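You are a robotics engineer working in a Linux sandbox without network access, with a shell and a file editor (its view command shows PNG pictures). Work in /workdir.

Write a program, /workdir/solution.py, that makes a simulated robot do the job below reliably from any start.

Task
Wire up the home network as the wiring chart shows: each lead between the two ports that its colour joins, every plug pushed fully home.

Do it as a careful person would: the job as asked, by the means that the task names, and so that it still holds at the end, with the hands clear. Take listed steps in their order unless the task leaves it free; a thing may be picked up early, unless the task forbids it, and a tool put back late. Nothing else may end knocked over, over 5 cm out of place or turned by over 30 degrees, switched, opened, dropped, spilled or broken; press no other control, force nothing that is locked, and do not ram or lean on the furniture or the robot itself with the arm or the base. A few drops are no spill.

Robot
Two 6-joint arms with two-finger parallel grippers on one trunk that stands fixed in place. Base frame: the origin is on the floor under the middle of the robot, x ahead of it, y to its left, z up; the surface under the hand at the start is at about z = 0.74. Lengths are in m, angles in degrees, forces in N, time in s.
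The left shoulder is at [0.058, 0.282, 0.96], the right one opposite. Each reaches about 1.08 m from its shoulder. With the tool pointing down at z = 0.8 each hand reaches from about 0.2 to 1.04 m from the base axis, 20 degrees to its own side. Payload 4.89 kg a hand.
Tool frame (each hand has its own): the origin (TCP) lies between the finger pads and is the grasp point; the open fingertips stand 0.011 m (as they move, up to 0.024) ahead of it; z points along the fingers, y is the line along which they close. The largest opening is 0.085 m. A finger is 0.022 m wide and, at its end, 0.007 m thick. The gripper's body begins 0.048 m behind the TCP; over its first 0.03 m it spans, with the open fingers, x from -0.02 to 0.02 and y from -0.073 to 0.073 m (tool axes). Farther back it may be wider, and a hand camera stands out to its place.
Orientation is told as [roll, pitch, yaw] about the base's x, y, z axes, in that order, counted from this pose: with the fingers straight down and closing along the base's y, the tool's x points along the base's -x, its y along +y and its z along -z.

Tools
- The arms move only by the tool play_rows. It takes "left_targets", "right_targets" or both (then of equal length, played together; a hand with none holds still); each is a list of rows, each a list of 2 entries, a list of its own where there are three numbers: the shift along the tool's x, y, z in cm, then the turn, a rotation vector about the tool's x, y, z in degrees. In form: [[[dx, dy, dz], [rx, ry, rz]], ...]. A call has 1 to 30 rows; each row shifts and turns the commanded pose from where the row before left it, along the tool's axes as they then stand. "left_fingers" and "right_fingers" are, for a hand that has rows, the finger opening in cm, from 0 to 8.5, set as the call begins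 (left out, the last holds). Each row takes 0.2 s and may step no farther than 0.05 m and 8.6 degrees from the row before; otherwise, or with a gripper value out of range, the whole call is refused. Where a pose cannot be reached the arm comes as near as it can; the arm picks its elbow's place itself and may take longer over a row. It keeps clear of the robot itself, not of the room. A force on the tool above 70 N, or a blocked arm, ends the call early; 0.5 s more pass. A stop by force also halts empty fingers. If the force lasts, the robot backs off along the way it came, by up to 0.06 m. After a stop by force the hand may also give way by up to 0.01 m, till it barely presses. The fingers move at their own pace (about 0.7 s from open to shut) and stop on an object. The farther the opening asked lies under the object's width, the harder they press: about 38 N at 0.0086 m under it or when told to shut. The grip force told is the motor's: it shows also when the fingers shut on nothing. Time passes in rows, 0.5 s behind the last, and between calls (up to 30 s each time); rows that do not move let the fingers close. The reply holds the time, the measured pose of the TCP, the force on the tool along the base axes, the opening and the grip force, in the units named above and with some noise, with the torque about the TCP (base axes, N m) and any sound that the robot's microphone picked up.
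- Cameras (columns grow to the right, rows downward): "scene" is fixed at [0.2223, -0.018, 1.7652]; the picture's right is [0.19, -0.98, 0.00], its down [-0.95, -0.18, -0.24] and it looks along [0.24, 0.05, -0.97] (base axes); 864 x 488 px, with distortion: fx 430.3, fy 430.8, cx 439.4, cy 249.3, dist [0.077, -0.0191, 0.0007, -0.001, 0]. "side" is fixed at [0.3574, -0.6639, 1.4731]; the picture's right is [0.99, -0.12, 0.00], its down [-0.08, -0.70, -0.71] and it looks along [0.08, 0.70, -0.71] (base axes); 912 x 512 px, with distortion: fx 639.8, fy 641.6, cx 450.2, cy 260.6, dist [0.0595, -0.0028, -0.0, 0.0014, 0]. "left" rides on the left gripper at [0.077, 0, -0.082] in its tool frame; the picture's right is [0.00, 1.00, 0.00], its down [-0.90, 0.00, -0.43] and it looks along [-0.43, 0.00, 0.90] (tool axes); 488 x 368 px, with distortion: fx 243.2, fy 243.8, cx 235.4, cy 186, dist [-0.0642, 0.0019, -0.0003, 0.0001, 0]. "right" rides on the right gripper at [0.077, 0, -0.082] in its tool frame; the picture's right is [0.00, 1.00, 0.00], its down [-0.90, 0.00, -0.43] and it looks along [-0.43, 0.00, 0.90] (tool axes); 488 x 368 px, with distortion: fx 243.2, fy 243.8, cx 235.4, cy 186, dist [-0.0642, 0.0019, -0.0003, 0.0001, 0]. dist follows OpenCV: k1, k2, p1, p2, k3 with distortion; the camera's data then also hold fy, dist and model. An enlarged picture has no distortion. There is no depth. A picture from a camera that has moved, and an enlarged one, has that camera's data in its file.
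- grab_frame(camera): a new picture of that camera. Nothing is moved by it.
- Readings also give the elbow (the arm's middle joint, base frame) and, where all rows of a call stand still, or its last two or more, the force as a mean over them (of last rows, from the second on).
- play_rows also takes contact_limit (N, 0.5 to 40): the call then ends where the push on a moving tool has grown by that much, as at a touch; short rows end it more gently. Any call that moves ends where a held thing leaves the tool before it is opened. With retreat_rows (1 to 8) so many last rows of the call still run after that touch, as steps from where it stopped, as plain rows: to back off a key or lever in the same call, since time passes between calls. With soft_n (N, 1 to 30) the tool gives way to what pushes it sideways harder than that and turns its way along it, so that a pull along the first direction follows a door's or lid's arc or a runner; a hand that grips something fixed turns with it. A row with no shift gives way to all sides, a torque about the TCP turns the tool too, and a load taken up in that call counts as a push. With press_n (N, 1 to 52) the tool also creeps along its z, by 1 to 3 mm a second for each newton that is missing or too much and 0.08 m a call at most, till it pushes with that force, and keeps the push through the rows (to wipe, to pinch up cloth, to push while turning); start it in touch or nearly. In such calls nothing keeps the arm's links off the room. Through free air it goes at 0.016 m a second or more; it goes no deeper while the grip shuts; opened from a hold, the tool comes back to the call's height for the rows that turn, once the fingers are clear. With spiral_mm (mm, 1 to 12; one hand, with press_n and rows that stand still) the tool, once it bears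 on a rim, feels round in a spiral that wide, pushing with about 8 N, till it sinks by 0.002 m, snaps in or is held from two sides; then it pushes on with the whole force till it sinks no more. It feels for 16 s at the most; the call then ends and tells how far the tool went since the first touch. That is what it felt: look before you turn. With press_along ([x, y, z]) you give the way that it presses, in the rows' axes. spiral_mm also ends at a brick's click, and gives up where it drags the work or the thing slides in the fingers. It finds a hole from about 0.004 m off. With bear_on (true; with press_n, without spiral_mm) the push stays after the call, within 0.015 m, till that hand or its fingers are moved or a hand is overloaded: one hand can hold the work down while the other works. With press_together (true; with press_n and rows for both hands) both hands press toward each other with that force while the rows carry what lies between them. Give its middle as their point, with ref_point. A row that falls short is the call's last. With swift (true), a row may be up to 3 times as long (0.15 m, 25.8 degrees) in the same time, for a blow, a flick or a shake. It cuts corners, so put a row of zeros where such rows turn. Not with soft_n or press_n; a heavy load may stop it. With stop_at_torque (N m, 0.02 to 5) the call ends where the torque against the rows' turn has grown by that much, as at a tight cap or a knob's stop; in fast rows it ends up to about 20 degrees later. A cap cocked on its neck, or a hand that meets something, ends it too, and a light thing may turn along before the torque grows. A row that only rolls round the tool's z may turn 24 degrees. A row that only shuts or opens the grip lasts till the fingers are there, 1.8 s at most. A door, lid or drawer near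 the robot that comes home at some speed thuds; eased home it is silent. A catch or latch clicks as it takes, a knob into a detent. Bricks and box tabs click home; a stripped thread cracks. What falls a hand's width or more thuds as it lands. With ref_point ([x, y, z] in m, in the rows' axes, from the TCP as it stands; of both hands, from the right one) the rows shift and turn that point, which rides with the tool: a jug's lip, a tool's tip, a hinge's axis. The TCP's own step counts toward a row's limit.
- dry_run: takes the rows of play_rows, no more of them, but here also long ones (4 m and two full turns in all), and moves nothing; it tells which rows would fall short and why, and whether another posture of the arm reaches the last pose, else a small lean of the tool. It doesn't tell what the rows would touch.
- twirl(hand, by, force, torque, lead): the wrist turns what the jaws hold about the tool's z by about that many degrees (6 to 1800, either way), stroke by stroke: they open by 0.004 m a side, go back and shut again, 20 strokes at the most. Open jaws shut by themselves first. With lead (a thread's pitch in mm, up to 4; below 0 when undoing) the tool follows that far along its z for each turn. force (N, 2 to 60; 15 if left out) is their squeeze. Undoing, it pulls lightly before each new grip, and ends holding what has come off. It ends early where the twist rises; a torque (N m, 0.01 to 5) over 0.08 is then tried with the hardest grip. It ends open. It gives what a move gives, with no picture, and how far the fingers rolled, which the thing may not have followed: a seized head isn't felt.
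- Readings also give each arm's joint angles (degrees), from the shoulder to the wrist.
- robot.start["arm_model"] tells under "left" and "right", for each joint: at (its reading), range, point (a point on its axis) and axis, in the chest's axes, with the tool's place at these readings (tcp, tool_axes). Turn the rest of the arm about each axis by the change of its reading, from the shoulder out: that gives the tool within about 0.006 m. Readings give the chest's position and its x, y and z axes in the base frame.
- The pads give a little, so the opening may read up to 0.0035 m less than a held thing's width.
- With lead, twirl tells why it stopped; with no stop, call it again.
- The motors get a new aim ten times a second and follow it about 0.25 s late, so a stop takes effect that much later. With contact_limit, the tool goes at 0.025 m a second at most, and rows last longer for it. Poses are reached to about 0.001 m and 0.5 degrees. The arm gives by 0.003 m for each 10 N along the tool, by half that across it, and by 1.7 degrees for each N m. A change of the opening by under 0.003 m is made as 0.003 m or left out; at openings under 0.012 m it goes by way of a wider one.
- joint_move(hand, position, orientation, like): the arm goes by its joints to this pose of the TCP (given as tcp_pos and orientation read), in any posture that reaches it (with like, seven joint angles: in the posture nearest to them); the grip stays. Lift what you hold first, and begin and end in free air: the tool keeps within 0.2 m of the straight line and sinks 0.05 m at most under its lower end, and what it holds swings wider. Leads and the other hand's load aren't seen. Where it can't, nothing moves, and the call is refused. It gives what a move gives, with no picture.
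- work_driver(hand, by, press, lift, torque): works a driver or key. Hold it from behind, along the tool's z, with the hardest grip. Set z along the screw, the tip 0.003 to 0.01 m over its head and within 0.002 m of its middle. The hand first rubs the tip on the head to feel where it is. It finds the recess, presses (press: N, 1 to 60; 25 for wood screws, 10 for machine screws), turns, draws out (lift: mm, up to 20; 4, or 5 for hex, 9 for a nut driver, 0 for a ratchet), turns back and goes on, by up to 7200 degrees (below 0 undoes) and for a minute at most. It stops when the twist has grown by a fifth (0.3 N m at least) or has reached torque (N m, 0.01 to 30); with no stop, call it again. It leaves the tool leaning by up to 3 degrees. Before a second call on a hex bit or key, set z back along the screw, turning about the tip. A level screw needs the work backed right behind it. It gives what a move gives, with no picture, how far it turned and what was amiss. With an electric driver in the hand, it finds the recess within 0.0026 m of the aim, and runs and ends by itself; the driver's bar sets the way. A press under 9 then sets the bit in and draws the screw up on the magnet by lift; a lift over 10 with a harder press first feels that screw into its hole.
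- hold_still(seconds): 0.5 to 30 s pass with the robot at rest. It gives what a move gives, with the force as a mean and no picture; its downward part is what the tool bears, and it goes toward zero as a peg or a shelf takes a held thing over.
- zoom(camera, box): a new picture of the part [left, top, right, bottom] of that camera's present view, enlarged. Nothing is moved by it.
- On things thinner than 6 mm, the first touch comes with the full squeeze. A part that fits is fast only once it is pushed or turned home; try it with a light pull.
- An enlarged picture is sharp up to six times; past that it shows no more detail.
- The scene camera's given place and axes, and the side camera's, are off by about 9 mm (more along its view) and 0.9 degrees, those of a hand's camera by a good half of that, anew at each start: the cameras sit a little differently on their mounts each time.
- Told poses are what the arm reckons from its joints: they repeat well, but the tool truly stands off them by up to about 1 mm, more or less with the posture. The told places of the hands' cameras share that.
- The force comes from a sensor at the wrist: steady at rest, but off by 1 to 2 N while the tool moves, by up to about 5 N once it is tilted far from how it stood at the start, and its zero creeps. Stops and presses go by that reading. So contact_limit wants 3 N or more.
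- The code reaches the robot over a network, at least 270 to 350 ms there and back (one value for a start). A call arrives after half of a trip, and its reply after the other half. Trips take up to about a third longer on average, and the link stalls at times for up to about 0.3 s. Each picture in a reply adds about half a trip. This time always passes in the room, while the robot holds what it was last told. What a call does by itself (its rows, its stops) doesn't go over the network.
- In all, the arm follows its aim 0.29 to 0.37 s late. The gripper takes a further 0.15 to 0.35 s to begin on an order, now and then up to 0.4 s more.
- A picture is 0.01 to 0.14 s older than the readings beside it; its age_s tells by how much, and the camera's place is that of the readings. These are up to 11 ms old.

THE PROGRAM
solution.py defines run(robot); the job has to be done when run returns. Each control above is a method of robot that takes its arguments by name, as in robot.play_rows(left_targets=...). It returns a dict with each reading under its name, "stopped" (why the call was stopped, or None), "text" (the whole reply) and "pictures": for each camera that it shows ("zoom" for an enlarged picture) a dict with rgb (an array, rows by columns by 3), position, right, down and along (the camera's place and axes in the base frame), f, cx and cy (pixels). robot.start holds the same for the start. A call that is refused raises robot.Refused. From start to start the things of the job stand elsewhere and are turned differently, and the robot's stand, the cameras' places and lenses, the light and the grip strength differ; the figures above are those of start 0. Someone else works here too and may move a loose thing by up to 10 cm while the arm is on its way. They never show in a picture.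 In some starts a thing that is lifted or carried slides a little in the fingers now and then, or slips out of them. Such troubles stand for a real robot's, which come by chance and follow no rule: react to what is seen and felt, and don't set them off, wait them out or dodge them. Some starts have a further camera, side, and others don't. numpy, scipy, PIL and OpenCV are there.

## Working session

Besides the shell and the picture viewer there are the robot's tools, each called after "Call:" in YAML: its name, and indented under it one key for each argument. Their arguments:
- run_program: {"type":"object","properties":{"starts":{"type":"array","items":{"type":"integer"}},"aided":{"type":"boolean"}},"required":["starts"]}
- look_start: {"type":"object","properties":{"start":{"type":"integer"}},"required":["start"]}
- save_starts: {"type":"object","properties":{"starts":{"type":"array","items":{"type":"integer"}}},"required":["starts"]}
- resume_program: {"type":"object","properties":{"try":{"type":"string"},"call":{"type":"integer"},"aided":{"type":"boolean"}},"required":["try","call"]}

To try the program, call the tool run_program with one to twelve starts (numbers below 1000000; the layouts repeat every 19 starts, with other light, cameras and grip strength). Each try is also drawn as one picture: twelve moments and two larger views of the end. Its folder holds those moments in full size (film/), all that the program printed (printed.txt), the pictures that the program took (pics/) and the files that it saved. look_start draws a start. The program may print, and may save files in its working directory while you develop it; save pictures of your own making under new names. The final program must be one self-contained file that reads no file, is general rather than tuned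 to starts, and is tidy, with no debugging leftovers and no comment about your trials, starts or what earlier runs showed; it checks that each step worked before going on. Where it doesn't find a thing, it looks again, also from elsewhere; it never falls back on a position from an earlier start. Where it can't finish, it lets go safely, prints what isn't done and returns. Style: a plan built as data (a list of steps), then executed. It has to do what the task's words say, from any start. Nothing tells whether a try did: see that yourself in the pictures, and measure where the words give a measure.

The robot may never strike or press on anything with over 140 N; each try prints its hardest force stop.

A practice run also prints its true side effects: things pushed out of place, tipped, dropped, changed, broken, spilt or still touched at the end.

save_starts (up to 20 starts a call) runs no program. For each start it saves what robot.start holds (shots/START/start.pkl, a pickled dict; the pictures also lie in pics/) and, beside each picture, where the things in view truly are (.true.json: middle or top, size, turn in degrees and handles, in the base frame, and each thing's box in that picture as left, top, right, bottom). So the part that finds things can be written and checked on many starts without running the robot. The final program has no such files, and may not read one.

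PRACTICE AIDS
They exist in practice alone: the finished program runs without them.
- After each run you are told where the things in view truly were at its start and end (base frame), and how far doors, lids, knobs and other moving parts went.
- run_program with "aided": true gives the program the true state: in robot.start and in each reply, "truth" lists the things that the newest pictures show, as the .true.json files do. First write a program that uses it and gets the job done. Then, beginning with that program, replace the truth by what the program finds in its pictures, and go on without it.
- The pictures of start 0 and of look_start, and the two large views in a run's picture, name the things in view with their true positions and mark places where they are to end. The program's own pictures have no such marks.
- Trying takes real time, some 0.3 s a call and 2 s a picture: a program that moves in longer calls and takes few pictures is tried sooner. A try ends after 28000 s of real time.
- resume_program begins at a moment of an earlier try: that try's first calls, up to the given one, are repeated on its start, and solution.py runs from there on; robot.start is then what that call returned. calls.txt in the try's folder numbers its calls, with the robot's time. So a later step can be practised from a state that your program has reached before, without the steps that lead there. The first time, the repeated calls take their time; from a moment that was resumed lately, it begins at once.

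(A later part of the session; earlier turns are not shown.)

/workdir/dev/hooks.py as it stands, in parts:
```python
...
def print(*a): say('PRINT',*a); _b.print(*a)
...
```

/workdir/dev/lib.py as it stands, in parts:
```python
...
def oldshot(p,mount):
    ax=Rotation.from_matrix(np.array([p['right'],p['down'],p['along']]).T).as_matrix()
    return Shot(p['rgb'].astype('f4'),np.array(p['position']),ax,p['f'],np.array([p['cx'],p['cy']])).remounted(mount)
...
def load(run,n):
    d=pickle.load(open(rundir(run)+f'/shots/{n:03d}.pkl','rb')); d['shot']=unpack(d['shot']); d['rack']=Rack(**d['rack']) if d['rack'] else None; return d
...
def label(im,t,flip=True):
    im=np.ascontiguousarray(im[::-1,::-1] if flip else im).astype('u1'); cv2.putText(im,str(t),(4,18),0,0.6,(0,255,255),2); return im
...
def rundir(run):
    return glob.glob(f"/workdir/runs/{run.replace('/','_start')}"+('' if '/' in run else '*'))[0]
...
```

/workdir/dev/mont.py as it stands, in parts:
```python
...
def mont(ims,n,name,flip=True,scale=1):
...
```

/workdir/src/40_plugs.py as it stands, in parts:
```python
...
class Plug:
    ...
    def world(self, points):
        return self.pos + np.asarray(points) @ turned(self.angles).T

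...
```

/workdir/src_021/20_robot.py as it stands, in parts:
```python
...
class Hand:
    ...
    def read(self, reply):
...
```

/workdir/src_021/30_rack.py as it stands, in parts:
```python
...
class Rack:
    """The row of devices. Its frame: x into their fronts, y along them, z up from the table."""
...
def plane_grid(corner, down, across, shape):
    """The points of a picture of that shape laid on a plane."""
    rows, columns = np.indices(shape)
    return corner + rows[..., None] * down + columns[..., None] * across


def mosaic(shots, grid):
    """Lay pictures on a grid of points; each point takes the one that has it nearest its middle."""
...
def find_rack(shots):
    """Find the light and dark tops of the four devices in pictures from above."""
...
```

Call:
run_program:
  starts: [93,43,45,52,53,54,60,57,58,59,68,89]
  aided: false

```text
start 93: the program ran to its end; ended at 1848 s after 734 calls; force stops 0; side effects: none; picture: runs/022_start93/film.png
truly, at the start (base frame, m): black lead middle [0.477, 0.193, 0.744]; black plug middle [0.402, 0.312, 0.746], turned 21.0 degrees; black plug middle [0.44, 0.33, 0.746], turned 26.0 degrees; red lead middle [0.322, -0.035, 0.742]; red plug middle [0.3, -0.174, 0.746], turned 179.0 degrees; red plug middle [0.34, -0.175, 0.746], turned 179.0 degrees; white lead middle [0.252, 0.217, 0.739]; white plug middle [0.299, 0.35, 0.745], turned -28.0 degrees; white plug middle [0.334, 0.332, 0.746], turned -28.0 degrees; blue lead middle [0.561, 0.028, 0.742]; blue plug middle [0.513, -0.107, 0.746], turned 169.0 degrees; blue plug middle [0.552, -0.115, 0.746], turned 169.0 degrees; yellow lead middle [0.5, 0.228, 0.743]; yellow plug middle [0.555, 0.359, 0.746], turned -30.0 degrees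; yellow plug middle [0.59, 0.339, 0.746], turned -31.0 degrees; wiring chart middle [0.839, 0.065, 0.948], turned -90.0 degrees
truly, at the end (base frame, m): black lead middle [0.552, 0.174, 0.765]; black plug middle [0.594, 0.326, 0.786], turned 117.0 degrees; black plug middle [0.595, 0.2, 0.786], turned 113.0 degrees; red lead middle [0.467, 0.09, 0.761]; red plug middle [0.595, 0.155, 0.786], turned -90.0 degrees; red plug middle [0.595, 0.035, 0.786], turned -90.0 degrees; white lead middle [0.519, -0.038, 0.762]; white plug middle [0.594, 0.109, 0.786], turned -88.0 degrees; white plug middle [0.595, -0.17, 0.786], turned -90.0 degrees; blue lead middle [0.564, 0.114, 0.761]; blue plug middle [0.596, 0.283, 0.786], turned -88.0 degrees; blue plug middle [0.596, -0.008, 0.786], turned -91.0 degrees; yellow lead middle [0.544, -0.041, 0.77]; yellow plug middle [0.596, -0.211, 0.786], turned -92.0 degrees; yellow plug middle [0.596, -0.052, 0.786], turned -91.0 degrees
connect yellow, router LAN 1: the fingers came down on something
connect black, modem POWER: no loose plug where one seemed to lie
connect black, modem POWER: no loose plug where one seemed to lie
connect black, modem POWER: no loose plug where one seemed to lie
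connect black, modem POWER: no loose plug where one seemed to lie
connect black, modem POWER: no loose plug where one seemed to lie
connect black, modem POWER: no loose plug where one seemed to lie
connect black, modem POWER: no loose plug where one seemed to lie
connect black, battery 12 V: no loose plug where one seemed to lie
connect black, battery 12 V: the fingers came down on something
All five leads are wired as the chart shows.

start 43: the program ran to its end; ended at 1058 s after 466 calls; force stops 0; side effects: none; picture: runs/022_start43/film.png
truly, at the start (base frame, m): black lead middle [0.509, 0.088, 0.744]; black plug middle [0.414, 0.193, 0.746], turned 33.0 degrees; black plug middle [0.448, 0.216, 0.746], turned 33.0 degrees; red lead middle [0.233, -0.155, 0.727]; red plug middle [0.288, -0.283, 0.746], turned -148.0 degrees; red plug middle [0.322, -0.261, 0.746], turned -147.0 degrees; white lead middle [0.441, 0.149, 0.743]; white plug middle [0.347, 0.255, 0.745], turned 32.0 degrees; white plug middle [0.381, 0.276, 0.746], turned 32.0 degrees; blue lead middle [0.457, -0.044, 0.742]; blue plug middle [0.406, -0.179, 0.746], turned 167.0 degrees; blue plug middle [0.446, -0.186, 0.746], turned 167.0 degrees; yellow lead middle [0.562, 0.045, 0.744]; yellow plug middle [0.509, 0.175, 0.746], turned 17.0 degrees; yellow plug middle [0.548, 0.187, 0.746], turned 17.0 degrees; wiring chart middle [0.843, 0.016, 0.948], turned -91.0 degrees
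truly, at the end (base frame, m): black lead middle [0.46, 0.209, 0.758]; black plug middle [0.594, 0.277, 0.785], turned -89.0 degrees; black plug middle [0.595, 0.15, 0.786], turned -90.0 degrees; red lead middle [0.465, 0.04, 0.766]; red plug middle [0.595, 0.105, 0.786], turned -90.0 degrees; red plug middle [0.594, -0.015, 0.786], turned -90.0 degrees; white lead middle [0.526, -0.045, 0.776]; white plug middle [0.594, 0.06, 0.786], turned -91.0 degrees; white plug middle [0.595, -0.22, 0.786], turned -91.0 degrees; blue lead middle [0.527, 0.067, 0.77]; blue plug middle [0.596, 0.233, 0.786], turned -89.0 degrees; blue plug middle [0.596, -0.058, 0.786], turned -91.0 degrees; yellow lead middle [0.522, -0.19, 0.762]; yellow plug middle [0.596, -0.102, 0.786], turned -89.0 degrees; yellow plug middle [0.596, -0.262, 0.786], turned -90.0 degrees
All five leads are wired as the chart shows.

start 45: the program ran to its end; ended at 2675 s after 1037 calls; force stops 0; side effects: none; picture: runs/022_start45/film.png
truly, at the start (base frame, m): black lead middle [0.417, 0.106, 0.743]; black plug middle [0.434, 0.245, 0.746], turned -10.0 degrees; black plug middle [0.473, 0.236, 0.746], turned -11.0 degrees; red lead middle [0.315, -0.107, 0.742]; red plug middle [0.326, -0.248, 0.746], turned -167.0 degrees; red plug middle [0.365, -0.239, 0.746], turned -167.0 degrees; white lead middle [0.442, 0.073, 0.744]; white plug middle [0.349, 0.186, 0.745], turned 23.0 degrees; white plug middle [0.399, 0.203, 0.746], turned 39.0 degrees; blue lead middle [0.513, -0.153, 0.742]; blue plug middle [0.41, -0.254, 0.746], turned 143.0 degrees; blue plug middle [0.443, -0.277, 0.746], turned 143.0 degrees; yellow lead middle [0.577, 0.053, 0.742]; yellow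 plug middle [0.542, 0.189, 0.746], turned 5.0 degrees; yellow plug middle [0.582, 0.198, 0.746], turned 5.0 degrees; wiring chart middle [0.841, 0.014, 0.948], turned -90.0 degrees
truly, at the end (base frame, m): black lead middle [0.517, 0.123, 0.774]; black plug middle [0.594, 0.15, 0.786], turned -89.0 degrees; black plug middle [0.594, 0.276, 0.786], turned -87.0 degrees; red lead middle [0.479, 0.01, 0.763]; red plug middle [0.595, 0.105, 0.786], turned -89.0 degrees; red plug middle [0.595, -0.015, 0.786], turned -90.0 degrees; white lead middle [0.479, -0.084, 0.773]; white plug middle [0.393, -0.069, 0.749], turned -27.0 degrees; white plug middle [0.594, -0.219, 0.786], turned -93.0 degrees; blue lead middle [0.527, 0.094, 0.759]; blue plug middle [0.596, 0.233, 0.786], turned 90.0 degrees; blue plug middle [0.596, -0.058, 0.786], turned -91.0 degrees; yellow lead middle [0.518, -0.148, 0.768]; yellow plug middle [0.596, -0.102, 0.786], turned -90.0 degrees; yellow plug middle [0.596, -0.262, 0.786], turned -90.0 degrees
connect white, battery USB: the lead is caught
connect white, battery USB: no loose plug where one seemed to lie
connect white, battery USB: the plug has moved
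connect white, battery USB: the fingertips did not meet the plug
connect white, battery USB: no loose plug where one seemed to lie
connect white, battery USB: the fingers shut on nothing
connect white, battery USB: the plug is not in yet
connect white, battery USB: the plug is not in yet
connect white, battery USB: no loose plug where one seemed to lie
connect white, battery USB: no loose plug where one seemed to lie
connect white, battery USB: the lead is caught
connect white, battery USB: the cable is not where it seemed to lie
connect white, battery USB: there is no way to draw the plug by its cable
connect white, battery USB: the plug is not in yet
connect white, battery USB: the plug is not in yet
connect white, battery USB: the plug is not in yet
connect white, battery USB: the cable is not where it seemed to lie
connect white, battery USB: there is no way to draw the plug by its cable
connect white, battery USB: the plug has moved
connect white, battery USB: there is no way to draw the plug by its cable
connect white, battery USB: there is no way to draw the plug by its cable
connect white, battery USB: the plug has moved
connect white, battery USB: there is no way to draw the plug by its cable
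connect white, battery USB: the plug is not in yet
Not done: the white lead is not home in battery USB.

start 52: the program ran to its end; ended at 1463 s after 625 calls; force stops 0; side effects: none; picture: runs/022_start52/film.png
truly, at the start (base frame, m): black lead middle [0.481, 0.092, 0.742]; black plug middle [0.472, 0.233, 0.746], turned -5.0 degrees; black plug middle [0.512, 0.23, 0.746], turned -5.0 degrees; red lead middle [0.442, -0.108, 0.742]; red plug middle [0.339, -0.204, 0.746], turned 142.0 degrees; red plug middle [0.37, -0.229, 0.746], turned 142.0 degrees; white lead middle [0.351, 0.065, 0.742]; white plug middle [0.41, 0.193, 0.745], turned -33.0 degrees; white plug middle [0.444, 0.172, 0.746], turned -33.0 degrees; blue lead middle [0.603, -0.198, 0.742]; blue plug middle [0.531, -0.316, 0.746], turned 147.0 degrees; blue plug middle [0.564, -0.337, 0.746], turned 147.0 degrees; yellow lead middle [0.63, 0.015, 0.742]; yellow plug middle [0.602, 0.145, 0.746], turned 21.0 degrees; yellow plug middle [0.64, 0.16, 0.746], turned 21.0 degrees; main board middle [0.573, -0.475, 0.769], turned -90.0 degrees
truly, at the end (base frame, m): black lead middle [0.517, 0.166, 0.761]; black plug middle [0.645, 0.1, 0.786], turned -90.0 degrees; black plug middle [0.644, 0.227, 0.786], turned -89.0 degrees; red lead middle [0.517, -0.003, 0.761]; red plug middle [0.645, 0.055, 0.786], turned -90.0 degrees; red plug middle [0.645, -0.065, 0.786], turned -91.0 degrees; white lead middle [0.564, -0.137, 0.776]; white plug middle [0.644, 0.01, 0.786], turned -89.0 degrees; white plug middle [0.645, -0.27, 0.786], turned -90.0 degrees; blue lead middle [0.56, 0.03, 0.765]; blue plug middle [0.646, 0.183, 0.786], turned -90.0 degrees;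 blue plug middle [0.646, -0.107, 0.786], turned -91.0 degrees; yellow lead middle [0.528, -0.213, 0.759]; yellow plug middle [0.646, -0.152, 0.786], turned -89.0 degrees; yellow plug middle [0.646, -0.311, 0.786], turned -91.0 degrees
connect blue, router WAN: the plug slipped out
connect blue, router WAN: the fingers came down on something
connect blue, modem LAN: the fingers came down on something
All five leads are wired as the chart shows.

start 53: the program ran to its end; ended at 1521 s after 651 calls; force stops 0; side effects: none; picture: runs/022_start53/film.png
truly, at the start (base frame, m): black lead middle [0.586, 0.134, 0.742]; black plug middle [0.581, 0.275, 0.746], turned -6.0 degrees; black plug middle [0.621, 0.271, 0.746], turned -6.0 degrees; red lead middle [0.369, 0.016, 0.742]; red plug middle [0.384, -0.125, 0.746], turned -166.0 degrees; red plug middle [0.423, -0.114, 0.746], turned -166.0 degrees; white lead middle [0.392, 0.174, 0.744]; white plug middle [0.409, 0.314, 0.745], turned -14.0 degrees; white plug middle [0.447, 0.304, 0.746], turned -13.0 degrees; blue lead middle [0.638, 0.023, 0.742]; blue plug middle [0.617, -0.119, 0.746], turned 180.0 degrees; blue plug middle [0.657, -0.119, 0.746], turned 180.0 degrees; yellow lead middle [0.606, 0.224, 0.744]; yellow plug middle [0.573, 0.362, 0.746], turned 2.0 degrees; yellow plug middle [0.613, 0.364, 0.746], turned 2.0 degrees; spacer middle [0.448, -0.291, 0.746], turned 90.0 degrees
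truly, at the end (base frame, m): black lead middle [0.569, 0.218, 0.764]; black plug middle [0.694, 0.326, 0.786], turned -87.0 degrees; black plug middle [0.694, 0.199, 0.786], turned -86.0 degrees; red lead middle [0.566, 0.092, 0.765]; red plug middle [0.695, 0.155, 0.786], turned -90.0 degrees; red plug middle [0.695, 0.035, 0.786], turned -91.0 degrees; white lead middle [0.646, -0.047, 0.766]; white plug middle [0.694, 0.109, 0.786], turned -89.0 degrees; white plug middle [0.694, -0.17, 0.787], turned -60.0 degrees; blue lead middle [0.607, 0.137, 0.766]; blue plug middle [0.696, 0.282, 0.786], turned -88.0 degrees; blue plug middle [0.696, -0.008, 0.786], turned -92.0 degrees; yellow lead middle [0.584, -0.091, 0.76]; yellow plug middle [0.696, -0.212, 0.786], turned -90.0 degrees; yellow plug middle [0.696, -0.052, 0.786], turned -89.0 degrees
connect white, drive POWER: the lead is caught
All five leads are wired as the chart shows.

start 54: the program ran to its end; ended at 1628 s after 672 calls; force stops 0; side effects: none; picture: runs/022_start54/film.png
truly, at the start (base frame, m): black lead middle [0.469, 0.032, 0.744]; black plug middle [0.491, 0.175, 0.746], turned -18.0 degrees; black plug middle [0.528, 0.156, 0.746], turned -10.0 degrees; red lead middle [0.345, -0.169, 0.742]; red plug middle [0.388, -0.303, 0.746], turned -154.0 degrees; red plug middle [0.424, -0.286, 0.746], turned -154.0 degrees; white lead middle [0.415, 0.1, 0.742]; white plug middle [0.362, 0.23, 0.745], turned 14.0 degrees; white plug middle [0.4, 0.241, 0.746], turned 12.0 degrees; blue lead middle [0.509, -0.089, 0.745]; blue plug middle [0.584, -0.21, 0.746], turned -144.0 degrees; blue plug middle [0.615, -0.186, 0.747], turned -142.0 degrees; yellow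 lead middle [0.566, 0.001, 0.744]; yellow plug middle [0.583, 0.142, 0.746], turned -13.0 degrees; yellow plug middle [0.622, 0.133, 0.746], turned -13.0 degrees; spacer middle [0.398, -0.391, 0.746], turned 90.0 degrees
truly, at the end (base frame, m): black lead middle [0.522, 0.15, 0.76]; black plug middle [0.645, 0.1, 0.786], turned -90.0 degrees; black plug middle [0.644, 0.227, 0.785], turned -89.0 degrees; red lead middle [0.516, -0.008, 0.764]; red plug middle [0.645, 0.055, 0.786], turned -90.0 degrees; red plug middle [0.645, -0.065, 0.786], turned -90.0 degrees; white lead middle [0.575, -0.142, 0.769]; white plug middle [0.644, 0.009, 0.786], turned -88.0 degrees; white plug middle [0.645, -0.27, 0.786], turned -90.0 degrees; blue lead middle [0.551, 0.037, 0.765]; blue plug middle [0.646, 0.183, 0.786], turned -90.0 degrees; blue plug middle [0.646, -0.108, 0.786], turned -90.0 degrees; yellow lead middle [0.543, -0.209, 0.76]; yellow plug middle [0.646, -0.152, 0.786], turned -89.0 degrees; yellow plug middle [0.646, -0.312, 0.786], turned -90.0 degrees
All five leads are wired as the chart shows.

start 60: the program ran to its end; ended at 1244 s after 556 calls; force stops 0; side effects: none; picture: runs/022_start60/film.png
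truly, at the start (base frame, m): black lead middle [0.341, 0.124, 0.744]; black plug middle [0.378, 0.26, 0.746], turned -24.0 degrees; black plug middle [0.415, 0.246, 0.746], turned -25.0 degrees; red lead middle [0.403, 0.007, 0.743]; red plug middle [0.312, -0.104, 0.746], turned 146.0 degrees; red plug middle [0.35, -0.121, 0.746], turned 156.0 degrees; white lead middle [0.369, 0.198, 0.742]; white plug middle [0.271, 0.3, 0.745], turned 35.0 degrees; white plug middle [0.304, 0.323, 0.746], turned 35.0 degrees; blue lead middle [0.393, 0.024, 0.745]; blue plug middle [0.409, -0.123, 0.747], turned -166.0 degrees; blue plug middle [0.446, -0.103, 0.746], turned -171.0 degrees; yellow lead middle [0.525, 0.163, 0.742]; yellow plug middle [0.477, 0.293, 0.746], turned 21.0 degrees; yellow plug middle [0.515, 0.307, 0.746], turned 21.0 degrees; wiring chart middle [0.79, 0.064, 0.948], turned -91.0 degrees
truly, at the end (base frame, m): black lead middle [0.443, 0.2, 0.758]; black plug middle [0.544, 0.327, 0.786], turned -88.0 degrees; black plug middle [0.545, 0.2, 0.785], turned -90.0 degrees; red lead middle [0.461, 0.122, 0.767]; red plug middle [0.545, 0.155, 0.786], turned 20.0 degrees; red plug middle [0.545, 0.035, 0.786], turned -171.0 degrees; white lead middle [0.469, -0.012, 0.768]; white plug middle [0.544, 0.11, 0.786], turned 90.0 degrees; white plug middle [0.544, -0.17, 0.786], turned -90.0 degrees; blue lead middle [0.46, 0.146, 0.764]; blue plug middle [0.546, -0.007, 0.786], turned -91.0 degrees; blue plug middle [0.546, 0.283, 0.786], turned -90.0 degrees; yellow lead middle [0.445, -0.096, 0.766]; yellow plug middle [0.546, -0.052, 0.786], turned -90.0 degrees; yellow plug middle [0.546, -0.212, 0.786], turned 89.0 degrees
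connect blue, modem LAN: the fingers came down on something
All five leads are wired as the chart shows.

start 57: the program ran to its end; ended at 1217 s after 520 calls; force stops 0; side effects: none; picture: runs/022_start57/film.png
truly, at the start (base frame, m): black lead middle [0.382, 0.101, 0.742]; black plug middle [0.42, 0.237, 0.746], turned -24.0 degrees; black plug middle [0.456, 0.221, 0.746], turned -24.0 degrees; red lead middle [0.402, -0.049, 0.744]; red plug middle [0.347, -0.18, 0.746], turned 163.0 degrees; red plug middle [0.383, -0.187, 0.746], turned 170.0 degrees; white lead middle [0.273, 0.115, 0.742]; white plug middle [0.302, 0.253, 0.745], turned -20.0 degrees; white plug middle [0.34, 0.239, 0.746], turned -20.0 degrees; blue lead middle [0.454, -0.152, 0.742]; blue plug middle [0.518, -0.28, 0.746], turned -146.0 degrees; blue plug middle [0.551, -0.256, 0.746], turned -146.0 degrees; yellow lead middle [0.568, 0.095, 0.742]; yellow plug middle [0.561, 0.234, 0.746], turned 4.0 degrees; yellow plug middle [0.601, 0.236, 0.746], turned 4.0 degrees; main board middle [0.523, -0.425, 0.769], turned -90.0 degrees
truly, at the end (base frame, m): black lead middle [0.468, 0.212, 0.762]; black plug middle [0.595, 0.15, 0.786], turned -90.0 degrees; black plug middle [0.595, 0.277, 0.786], turned -90.0 degrees; red lead middle [0.467, 0.039, 0.761]; red plug middle [0.595, 0.105, 0.786], turned -89.0 degrees; red plug middle [0.595, -0.015, 0.786], turned -90.0 degrees; white lead middle [0.53, -0.091, 0.772]; white plug middle [0.594, 0.06, 0.786], turned -89.0 degrees; white plug middle [0.595, -0.22, 0.786], turned -90.0 degrees; blue lead middle [0.503, 0.086, 0.757]; blue plug middle [0.596, 0.233, 0.786], turned -90.0 degrees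; blue plug middle [0.596, -0.058, 0.786], turned -91.0 degrees; yellow lead middle [0.494, -0.152, 0.767]; yellow plug middle [0.596, -0.102, 0.786], turned -89.0 degrees; yellow plug middle [0.596, -0.262, 0.786], turned -91.0 degrees
All five leads are wired as the chart shows.

start 58: the program ran to its end; ended at 2360 s after 968 calls; force stops 0; side effects: none; picture: runs/022_start58/film.png
truly, at the start (base frame, m): black lead middle [0.48, 0.158, 0.743]; black plug middle [0.463, 0.298, 0.746], turned 4.0 degrees; black plug middle [0.504, 0.297, 0.746], turned -2.0 degrees; red lead middle [0.312, -0.026, 0.742]; red plug middle [0.339, -0.165, 0.746], turned -161.0 degrees; red plug middle [0.377, -0.151, 0.746], turned -161.0 degrees; white lead middle [0.353, 0.173, 0.742]; white plug middle [0.382, 0.311, 0.745], turned -20.0 degrees; white plug middle [0.419, 0.298, 0.746], turned -20.0 degrees; blue lead middle [0.494, -0.092, 0.742]; blue plug middle [0.49, -0.235, 0.746], turned -173.0 degrees; blue plug middle [0.529, -0.23, 0.746], turned -173.0 degrees; yellow lead middle [0.53, 0.161, 0.744]; yellow plug middle [0.606, 0.284, 0.746], turned -37.0 degrees; yellow plug middle [0.639, 0.251, 0.746], turned -43.0 degrees; spacer middle [0.398, -0.341, 0.746], turned 90.0 degrees
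truly, at the end (base frame, m): black lead middle [0.542, 0.202, 0.761]; black plug middle [0.645, 0.277, 0.786], turned -52.0 degrees; black plug middle [0.645, 0.15, 0.786], turned 90.0 degrees; red lead middle [0.516, 0.042, 0.764]; red plug middle [0.645, 0.105, 0.786], turned -90.0 degrees; red plug middle [0.645, -0.015, 0.786], turned -90.0 degrees; white lead middle [0.563, -0.086, 0.773]; white plug middle [0.644, 0.059, 0.786], turned -89.0 degrees; white plug middle [0.645, -0.22, 0.786], turned -91.0 degrees; blue lead middle [0.547, 0.123, 0.765]; blue plug middle [0.646, 0.234, 0.786], turned -92.0 degrees; blue plug middle [0.646, -0.058, 0.786], turned -91.0 degrees; yellow lead middle [0.539, -0.167, 0.761]; yellow plug middle [0.646, -0.102, 0.786], turned -89.0 degrees; yellow plug middle [0.646, -0.262, 0.786], turned -90.0 degrees
connect yellow, drive LAN: the lead is caught
connect yellow, drive LAN: a finger is caught in a lead
connect black, modem POWER: no loose plug where one seemed to lie
connect black, modem POWER: the plug has moved
connect black, modem POWER: the plug is not in yet
connect black, modem POWER: the plug is not in yet
connect black, modem POWER: the plug is not in yet
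connect black, modem POWER: the plug is not in yet
connect black, modem POWER: the plug is not in yet
connect black, modem POWER: the plug is not in yet
All five leads are wired as the chart shows.

start 59: the program ran to its end; ended at 260 s after 156 calls; force stops 0; side effects: none; picture: runs/022_start59/film.png
truly, at the start (base frame, m): black lead middle [0.441, 0.008, 0.743]; black plug middle [0.463, 0.148, 0.746], turned -14.0 degrees; black plug middle [0.501, 0.135, 0.746], turned -12.0 degrees; red lead middle [0.361, -0.192, 0.741]; red plug middle [0.387, -0.331, 0.746], turned -161.0 degrees; red plug middle [0.425, -0.318, 0.746], turned -161.0 degrees; white lead middle [0.433, 0.103, 0.744]; white plug middle [0.447, 0.242, 0.745], turned -14.0 degrees; white plug middle [0.486, 0.233, 0.746], turned -14.0 degrees; blue lead middle [0.492, -0.051, 0.743]; blue plug middle [0.508, -0.192, 0.746], turned -167.0 degrees; blue plug middle [0.547, -0.185, 0.746], turned -166.0 degrees; yellow lead middle [0.645, 0.037, 0.742]; yellow plug middle [0.623, 0.178, 0.746], turned 1.0 degrees; yellow plug middle [0.663, 0.179, 0.746], turned 1.0 degrees; main board middle [0.623, -0.475, 0.769], turned -90.0 degrees
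truly, at the end (base frame, m): black lead middle [0.441, 0.008, 0.743]; black plug middle [0.463, 0.148, 0.746], turned -14.0 degrees; black plug middle [0.501, 0.135, 0.746], turned -12.0 degrees; red lead middle [0.361, -0.192, 0.741]; red plug middle [0.387, -0.331, 0.746], turned -161.0 degrees; red plug middle [0.425, -0.318, 0.746], turned -161.0 degrees; white lead middle [0.433, 0.103, 0.744]; white plug middle [0.447, 0.242, 0.745], turned -14.0 degrees; white plug middle [0.486, 0.233, 0.746], turned -14.0 degrees; blue lead middle [0.492, -0.051, 0.743]; blue plug middle [0.508, -0.192, 0.746], turned -167.0 degrees; blue plug middle [0.547, -0.185, 0.746], turned -166.0 degrees; yellow lead middle [0.645, 0.037, 0.742]; yellow plug middle [0.623, 0.178, 0.746], turned 1.0 degrees; yellow plug middle [0.663, 0.179, 0.746], turned 1.0 degrees
calibrate_camera right: the views of the ports do not agree
calibrate_camera right: the views of the ports do not agree
calibrate_camera right: the views of the ports do not agree
calibrate_camera right: the views of the ports do not agree
calibrate_camera right: the views of the ports do not agree
calibrate_camera right: the views of the ports do not agree
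calibrate_camera right: the views of the ports do not agree
calibrate_camera right: the views of the ports do not agree
Not done: the black lead is not home in modem POWER.
Not done: the blue lead is not home in modem LAN.
Not done: the black lead is not home in battery 12 V.
Not done: the red lead is not home in battery 9 V.
Not done: the white lead is not home in battery USB.
Not done: the red lead is not home in router POWER.
Not done: the blue lead is not home in router WAN.
Not done: the yellow lead is not home in router LAN 1.
Not done: the white lead is not home in drive POWER.
Not done: the yellow lead is not home in drive LAN.

start 68: the program ran to its end; ended at 1325 s after 549 calls; force stops 0; side effects: none; picture: runs/022_start68/film.png
truly, at the start (base frame, m): black lead middle [0.57, 0.132, 0.742]; black plug middle [0.574, 0.273, 0.746], turned -10.0 degrees; black plug middle [0.613, 0.266, 0.746], turned -10.0 degrees; red lead middle [0.432, -0.071, 0.742]; red plug middle [0.38, -0.203, 0.746], turned 167.0 degrees; red plug middle [0.419, -0.212, 0.746], turned 167.0 degrees; white lead middle [0.367, 0.208, 0.742]; white plug middle [0.354, 0.349, 0.745], turned -3.0 degrees; white plug middle [0.394, 0.347, 0.746], turned -3.0 degrees; blue lead middle [0.63, -0.079, 0.742]; blue plug middle [0.601, -0.209, 0.746], turned 158.0 degrees; blue plug middle [0.638, -0.224, 0.746], turned 158.0 degrees; yellow lead middle [0.461, 0.225, 0.742]; yellow plug middle [0.505, 0.361, 0.746], turned -26.0 degrees; yellow plug middle [0.541, 0.344, 0.746], turned -26.0 degrees; folded red t-shirt middle [0.494, 0.561, 0.792], turned -90.0 degrees
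truly, at the end (base frame, m): black lead middle [0.585, 0.198, 0.759]; black plug middle [0.645, 0.2, 0.786], turned -90.0 degrees; black plug middle [0.645, 0.327, 0.786], turned -89.0 degrees; red lead middle [0.516, 0.089, 0.763]; red plug middle [0.645, 0.155, 0.786], turned -89.0 degrees; red plug middle [0.645, 0.035, 0.786], turned -90.0 degrees; white lead middle [0.526, -0.03, 0.764]; white plug middle [0.644, 0.11, 0.787], turned -90.0 degrees; white plug middle [0.645, -0.17, 0.786], turned -91.0 degrees; blue lead middle [0.568, 0.136, 0.768]; blue plug middle [0.646, -0.008, 0.786], turned -91.0 degrees; blue plug middle [0.646, 0.283, 0.786], turned -90.0 degrees; yellow lead middle [0.522, -0.13, 0.761]; yellow plug middle [0.646, -0.212, 0.786], turned -90.0 degrees; yellow plug middle [0.646, -0.052, 0.786], turned -89.0 degrees
All five leads are wired as the chart shows.

start 89: the program ran to its end; ended at 1350 s after 581 calls; force stops 0; side effects: none; picture: runs/022_start89/film.png
truly, at the start (base frame, m): black lead middle [0.423, 0.074, 0.742]; black plug middle [0.362, 0.201, 0.746], turned 17.0 degrees; black plug middle [0.4, 0.213, 0.746], turned 17.0 degrees; red lead middle [0.34, -0.066, 0.743]; red plug middle [0.276, -0.191, 0.746], turned 163.0 degrees; red plug middle [0.314, -0.206, 0.746], turned 161.0 degrees; white lead middle [0.308, 0.008, 0.743]; white plug middle [0.272, 0.144, 0.745], turned 7.0 degrees; white plug middle [0.311, 0.149, 0.746], turned 5.0 degrees; blue lead middle [0.505, -0.152, 0.742]; blue plug middle [0.464, -0.282, 0.746], turned 157.0 degrees; blue plug middle [0.501, -0.297, 0.746], turned 157.0 degrees; yellow lead middle [0.529, 0.087, 0.742]; yellow plug middle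 [0.506, 0.228, 0.746], turned 1.0 degrees; yellow plug middle [0.546, 0.229, 0.746], turned 1.0 degrees; main board middle [0.473, -0.475, 0.769], turned -90.0 degrees
truly, at the end (base frame, m): black lead middle [0.42, 0.156, 0.759]; black plug middle [0.544, 0.1, 0.785], turned -90.0 degrees; black plug middle [0.545, 0.227, 0.786], turned -90.0 degrees; red lead middle [0.471, -0.055, 0.768]; red plug middle [0.545, 0.055, 0.786], turned -89.0 degrees; red plug middle [0.545, -0.065, 0.786], turned -90.0 degrees; white lead middle [0.478, -0.12, 0.772]; white plug middle [0.544, 0.009, 0.786], turned -88.0 degrees; white plug middle [0.545, -0.269, 0.786], turned -92.0 degrees; blue lead middle [0.461, 0.004, 0.762]; blue plug middle [0.546, 0.182, 0.786], turned 92.0 degrees; blue plug middle [0.546, -0.108, 0.786], turned -90.0 degrees; yellow lead middle [0.475, -0.183, 0.761]; yellow plug middle [0.546, -0.152, 0.786], turned -90.0 degrees; yellow plug middle [0.546, -0.312, 0.786], turned 90.0 degrees
connect blue, modem LAN: the lead is caught
All five leads are wired as the chart shows.
```

```bash
cd /workdir && cp -r src src_022 && ls runs/022_start59 && ls runs/022_start59/pics | head -30 && ls runs/022_start59/pics | wc -l && head -30 runs/022_start59/calls.txt | cut -c1-200; cat dev/mont.py; cat dev/t_cal3.py
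```

```text
calls.txt
film
film.png
pics
printed.txt
solution.py
000_left.json
000_left.png
000_right.json
000_right.png
000_scene.json
000_scene.png
000_side.json
000_side.png
002_zoom.json
002_zoom.png
004_zoom.json
004_zoom.png
017_zoom.json
017_zoom.png
019_zoom.json
019_zoom.png
022_zoom.json
022_zoom.png
024_zoom.json
024_zoom.png
027_zoom.json
027_zoom.png
029_zoom.json
029_zoom.png
032_zoom.json
032_zoom.png
034_zoom.json
034_zoom.png
039_zoom.json
039_zoom.png
140
1 1.9 s play_rows
2 2.2 s zoom
3 4.7 s play_rows
4 5.1 s zoom
5 10.3 s play_rows
6 13.6 s play_rows
7 17.0 s play_rows
8 20.2 s play_rows
9 24.2 s play_rows
10 27.2 s play_rows
11 29.4 s play_rows
12 29.8 s zoom
13 33.4 s play_rows
14 33.7 s zoom
15 36.6 s play_rows
16 37.0 s zoom
17 39.8 s play_rows
18 40.1 s zoom
19 42.4 s play_rows
20 42.9 s zoom
21 45.6 s play_rows
22 46.0 s zoom
23 48.3 s play_rows
24 48.6 s zoom
25 51.3 s play_rows
26 51.6 s zoom
27 54.6 s play_rows
28 56.8 s play_rows
29 58.9 s play_rows
30 59.3 s zoom
import cv2,numpy as np,pickle
def mont(ims,n,name,flip=True,scale=1):
    ims=[np.ascontiguousarray((im[::-1,::-1] if flip else im)[...,::-1]) for im in ims]
    h=max(i.shape[0] for i in ims); w=max(i.shape[1] for i in ims)
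    ims=[cv2.copyMakeBorder(i,0,h-i.shape[0],0,w-i.shape[1],0) for i in ims]
    while len(ims)%n: ims.append(ims[0]*0)
    o=np.vstack([np.hstack(ims[i:i+n]) for i in range(0,len(ims),n)])
    if scale!=1: o=cv2.resize(o,None,fx=scale,fy=scale,interpolation=cv2.INTER_AREA)
    cv2.imwrite(name,o)
# stress test: perturb camera mount and first rack guess; compare with the unperturbed, converged result
import os; os.environ['OMP_NUM_THREADS']='1'; os.environ['OPENBLAS_NUM_THREADS']='1'
exec(open('/workdir/dev/lib.py').read()); cv2.setNumThreads(1)
from multiprocessing import Pool
def caldata(run):
    ds=[load(run,n) for n in range(1,22)]; ds=[d for d in ds if d['by']=='calibrate_camera']
    return ds[:8],ds[9:17]
K=float(sys.argv[1]); N=int(sys.argv[2])
def one(run):
    out=[]; rng=np.random.default_rng(abs(hash(int(run[4:]))))
    for ds in caldata(run):
        r0=ds[0]['rack']; true=np.array([round((r0.origin[0]-0.0075)/0.05)*0.05+0.0075,round((r0.origin[1]-0.01)/0.05)*0.05+0.01,0.74])
        for k in range(N):
            m=np.r_[rng.normal(size=3)*0.003,np.radians(rng.normal(size=3)*0.3)]*K*(k>0)
            r=Rack(r0.origin+np.r_[rng.normal(size=2)*0.004,0]*K*(k>0),r0.yaw+rng.normal()*0.5*K*(k>0))
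            t=time.time(); res=calibrate([d['shot'].remounted(m) for d in ds],r)
            out.append((run,ds[0]['side'][0],k,np.abs(res[1].origin-true).max()*1000,res[2],time.time()-t))
    return out
runs=[os.path.basename(r).replace('_start','/') for p in ('016','017') for r in sorted(glob.glob('/workdir/runs/%s*'%p))]
with Pool(os.cpu_count()) as p: R=sum(p.map(one,runs),[])
bad=[r for r in R if r[3]>3]; good=[r for r in R if r[3]<=3]
print('n',len(R),'bad',len(bad),'time',np.mean([r[5] for r in R]).round(2),'good err',np.percentile([r[3] for r in good],[50,90,100]).round(2),'good counts',np.percentile([r[4] for r in good],[0,1,5,50]))
print([(r[0],r[1],r[2],round(r[3]),r[4]) for r in bad][:40])
```

View /workdir/runs/022_start59/film.png

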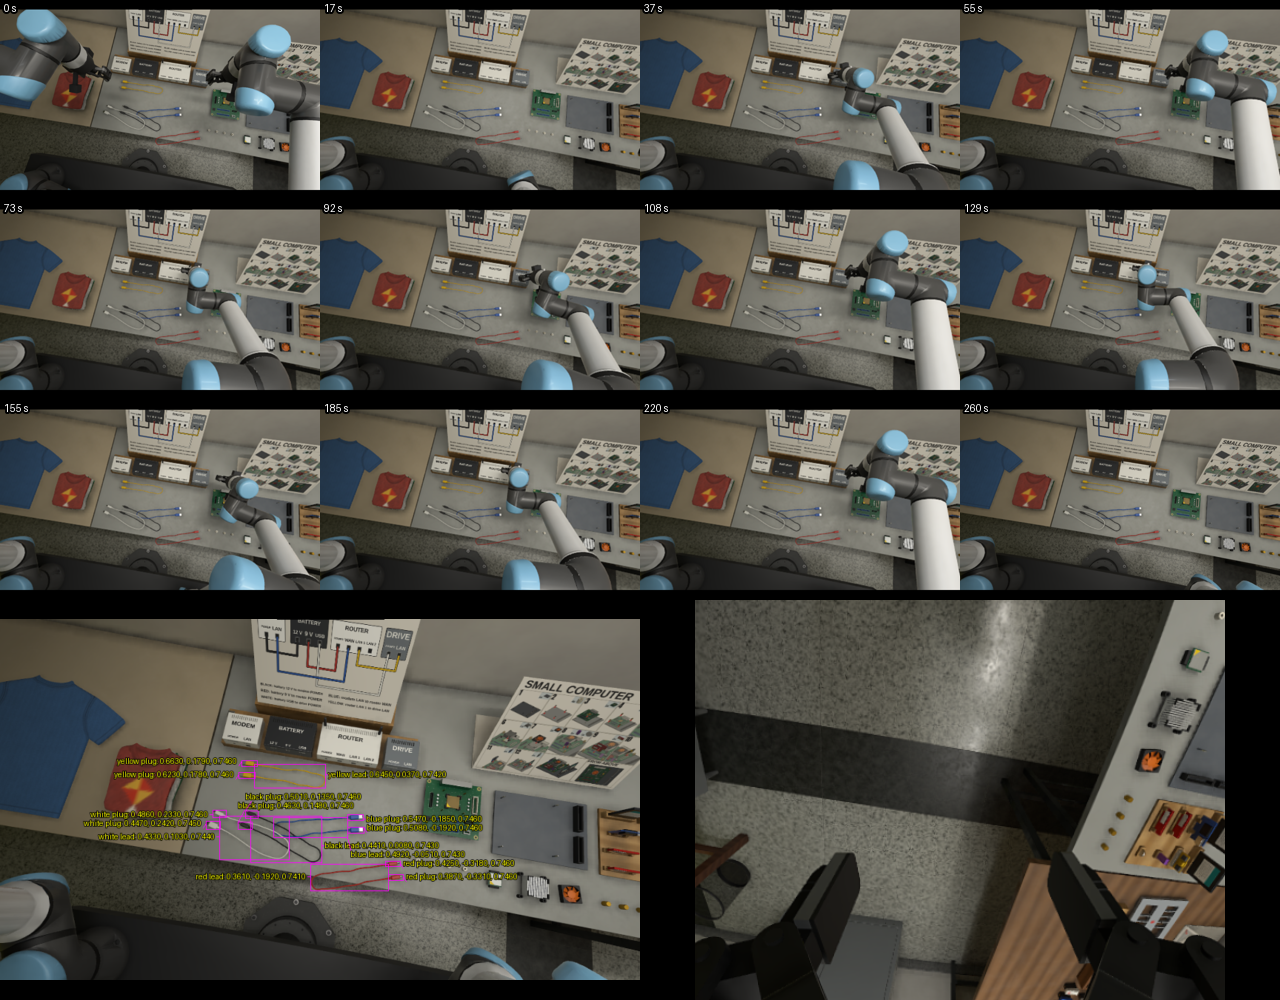

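```bash
cd /workdir && cat runs/022_start59/pics/002_zoom.json; cat >> dev/lib.py <<'EOF'
def pic(path):
    p=json.load(open(path[:-4]+'.json')); p['rgb']=cv2.imread(path)[...,::-1]
    return oldshot(p,np.zeros(6))
def zooms(run): return sorted(glob.glob(rundir(run)+'/pics/*_zoom.png'),key=lambda p:int(os.path.basename(p).split('_')[0]))
EOF
cat > /tmp/a.py <<'EOF'
exec(open('/workdir/dev/lib.py').read())
S=[pic(p) for p in zooms('022/59')[:2]]
r=find_rack(S); print(r)
frame=Rack(np.array([0.65,0,0.814]),0.0)
grid = frame.world(plane_grid(np.array([0.35, 0.65, 0.0]), np.array([-0.001, 0, 0]), np.array([0, -0.001, 0]), (690, 1300)))
im,seen=mosaic(S,grid)
mont([np.hstack([S[0].rgb[::-1,::-1],S[1].rgb[::-1,::-1]]).astype('u1'),im.astype('u1')],1,'/workdir/view/show.png',False)
EOF
python /tmp/a.py
```

```text
{"position": [0.411, 0.2007, 1.3377], "right": [0.0016, 1.0, -0.0033], "down": [0.9369, -0.0003, 0.3497], "along": [0.3497, -0.0037, -0.9369], "f": 291.5, "cx": 303.8, "cy": 181.0, "age_s": 0.022}Rack(origin=array([ 0.8316, -0.2413,  0.74  ]), yaw=np.float64(-4.0), offsets={})
```

View /workdir/view/show.png

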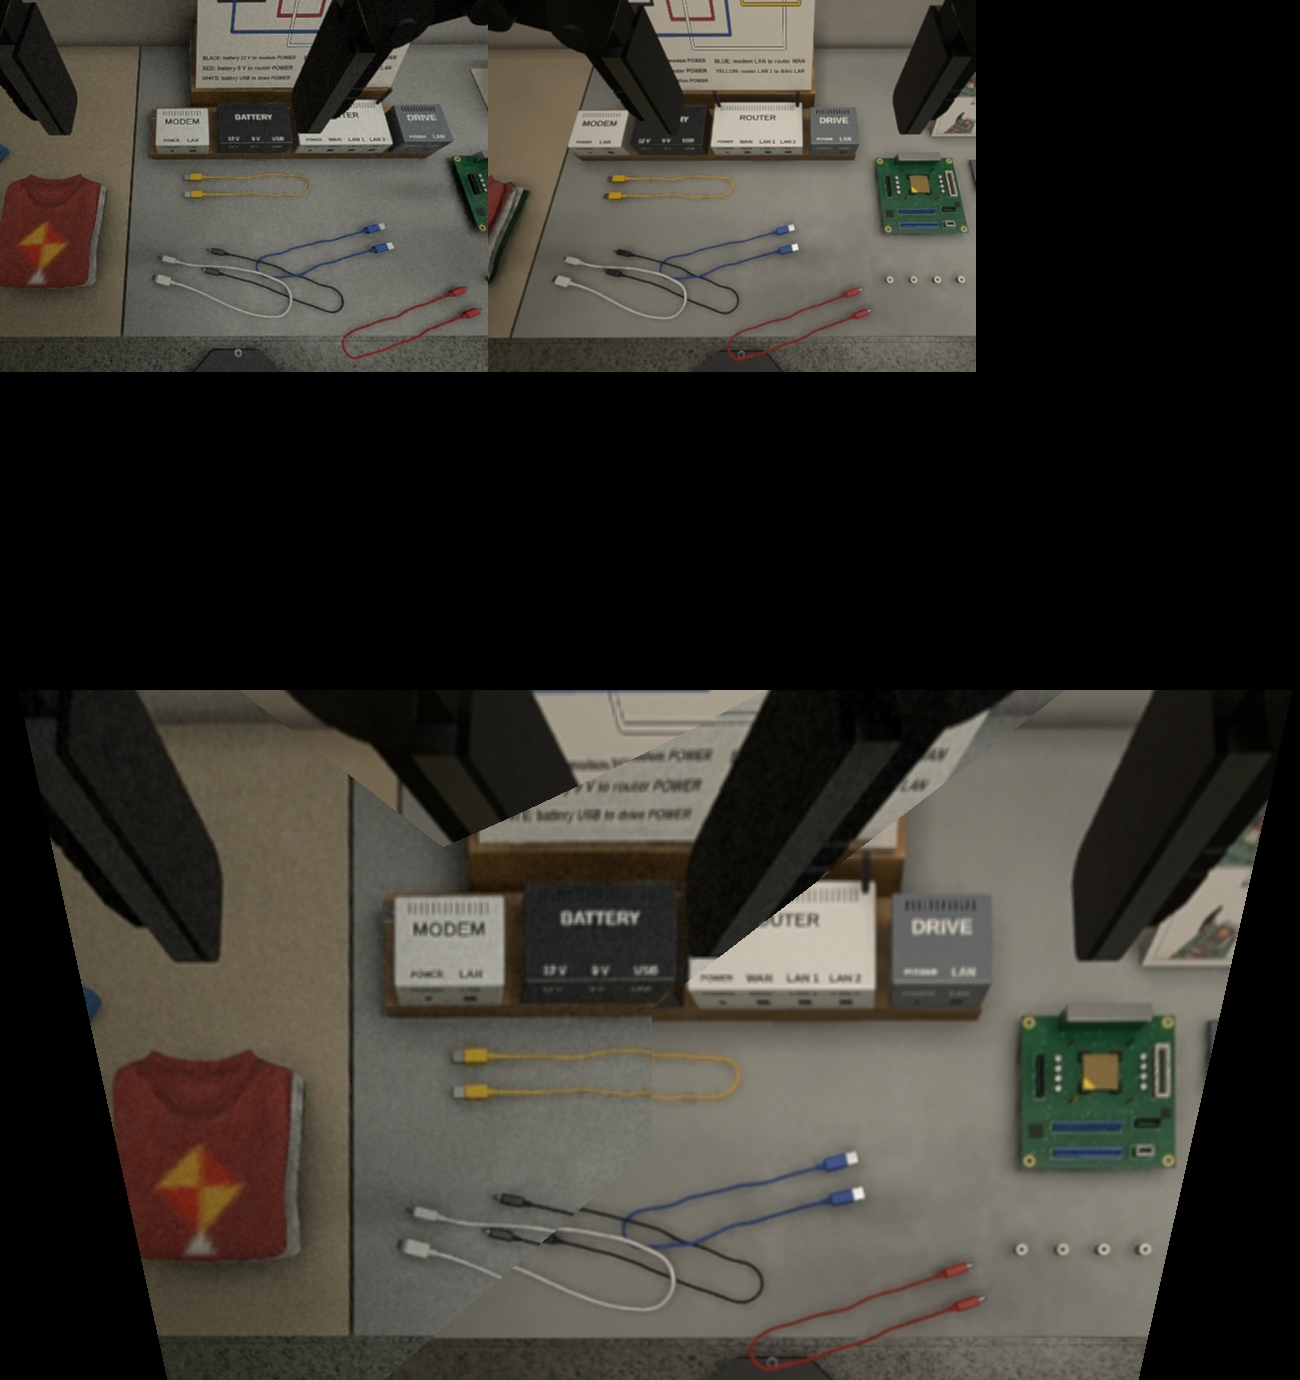

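```bash
cd /workdir && cat > dev/plain.py <<'EOF'
# montage from a hook-less run: python dev/plain.py 022/45 s first count [stride] | z n1,n2,... 
exec(open('/workdir/dev/lib.py').read())
run=sys.argv[1]; Z=zooms(run); num=lambda p:int(os.path.basename(p).split('_')[0])
meta=[json.load(open(p[:-4]+'.json')) for p in Z]
groups=[i for i in range(2,len(Z)-3) if all(np.allclose(meta[i]['position'],meta[i+k]['position'],atol=0.002) for k in range(4))]
if sys.argv[2]=='l':
    for a,i in enumerate(groups):
        j=groups[a+1] if a+1<len(groups) else len(Z)
        print(a,num(Z[i]),[num(p) for p in Z[i+4:j]])
elif sys.argv[2]=='s':
    first,count=int(sys.argv[3]),int(sys.argv[4]); stride=int(sys.argv[5]) if len(sys.argv)>5 else 1
    ims=[]; cell=float(os.environ.get('CELL',0.0015))
    for a in list(range(len(groups)))[first::stride][:count]:
        i=groups[a]; S=[pic(p) for p in Z[i:i+4]]; x=S[0].origin[0]+0.27
        y0,y1=[float(v) for v in os.environ.get('Y','0.42,-0.38').split(',')]
        g=plane_grid(np.array([x+0.04,y0,0.747]),np.array([-cell,0,0]),np.array([0,-cell,0]),(int(0.42/cell),int((y0-y1)/cell)))
        ims.append(label(mosaic(S,g)[0],f'{a}:{num(Z[i])}',False))
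    mont(ims,int(os.environ.get('C',3)),'/workdir/view/show.png',False)
else:
    ims=[label(cv2.imread(f'{rundir(run)}/pics/{int(n):03d}_zoom.png')[...,::-1],n) for n in sys.argv[3].split(',')]
    mont(ims,int(os.environ.get('C',4)),'/workdir/view/show.png',False,float(os.environ.get('X',0.75)))
EOF
python dev/plain.py 022/45 l | tr '\n' ';'; C=4 CELL=0.0019 python dev/plain.py 022/45 s 14 20
```

```text
0 69 [];1 70 [];2 71 [];3 73 [];4 76 [];5 77 [];6 78 [];7 79 [];8 82 [88, 90, 95, 102, 118];9 122 [133, 135];10 147 [153, 155, 159, 166, 181];11 185 [];12 186 [];13 187 [];14 188 [];15 190 [196, 198, 202, 208, 223];16 227 [238, 240, 244, 251, 266];17 269 [];18 270 [];19 271 [];20 272 [];21 274 [280, 282, 286, 292];22 307 [312, 314, 318];23 330 [340, 342];24 345 [355, 357, 359];25 371 [376, 378, 382];26 393 [398, 400, 405];27 409 [414, 416];28 425 [434, 436];29 440 [445, 447, 451];30 462 [467, 469, 473];31 484 [489, 491, 493];32 503 [508, 510, 521];33 524 [];34 525 [];35 526 [];36 527 [];37 529 [539, 541, 545, 550, 563];38 566 [572, 574, 578, 583, 596];39 600 [];40 601 [];41 602 [];42 603 [];43 605 [614, 616, 620, 625, 639];44 642 [651, 653, 657, 663, 676, 678, 680, 682, 684];45 687 [692, 694, 698];46 709 [714, 716, 720];47 730 [736, 738];48 748 [753, 755, 759];49 770 [775, 777, 779];50 795 [800, 802];51 805 [815, 817];52 820 [830, 832, 834];53 848 [853, 855, 859];54 871 [876, 878, 881];55 885 [890, 892];56 895 [900, 902, 906, 912, 920, 922, 924, 926, 929, 931, 933, 940, 947, 949, 951, 953];57 956 [961, 963];58 974 [979, 981, 984];59 987 [992, 994];60 997 [1002, 1004, 1008];61 1012 [1017, 1019];62 1029 [1034, 1036];63 1039 [1044, 1046];64 1049 [1054, 1056, 1060];65 1064 [1069, 1071];66 1081 [1087, 1089, 1091, 1093, 1095, 1097, 1104];
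```

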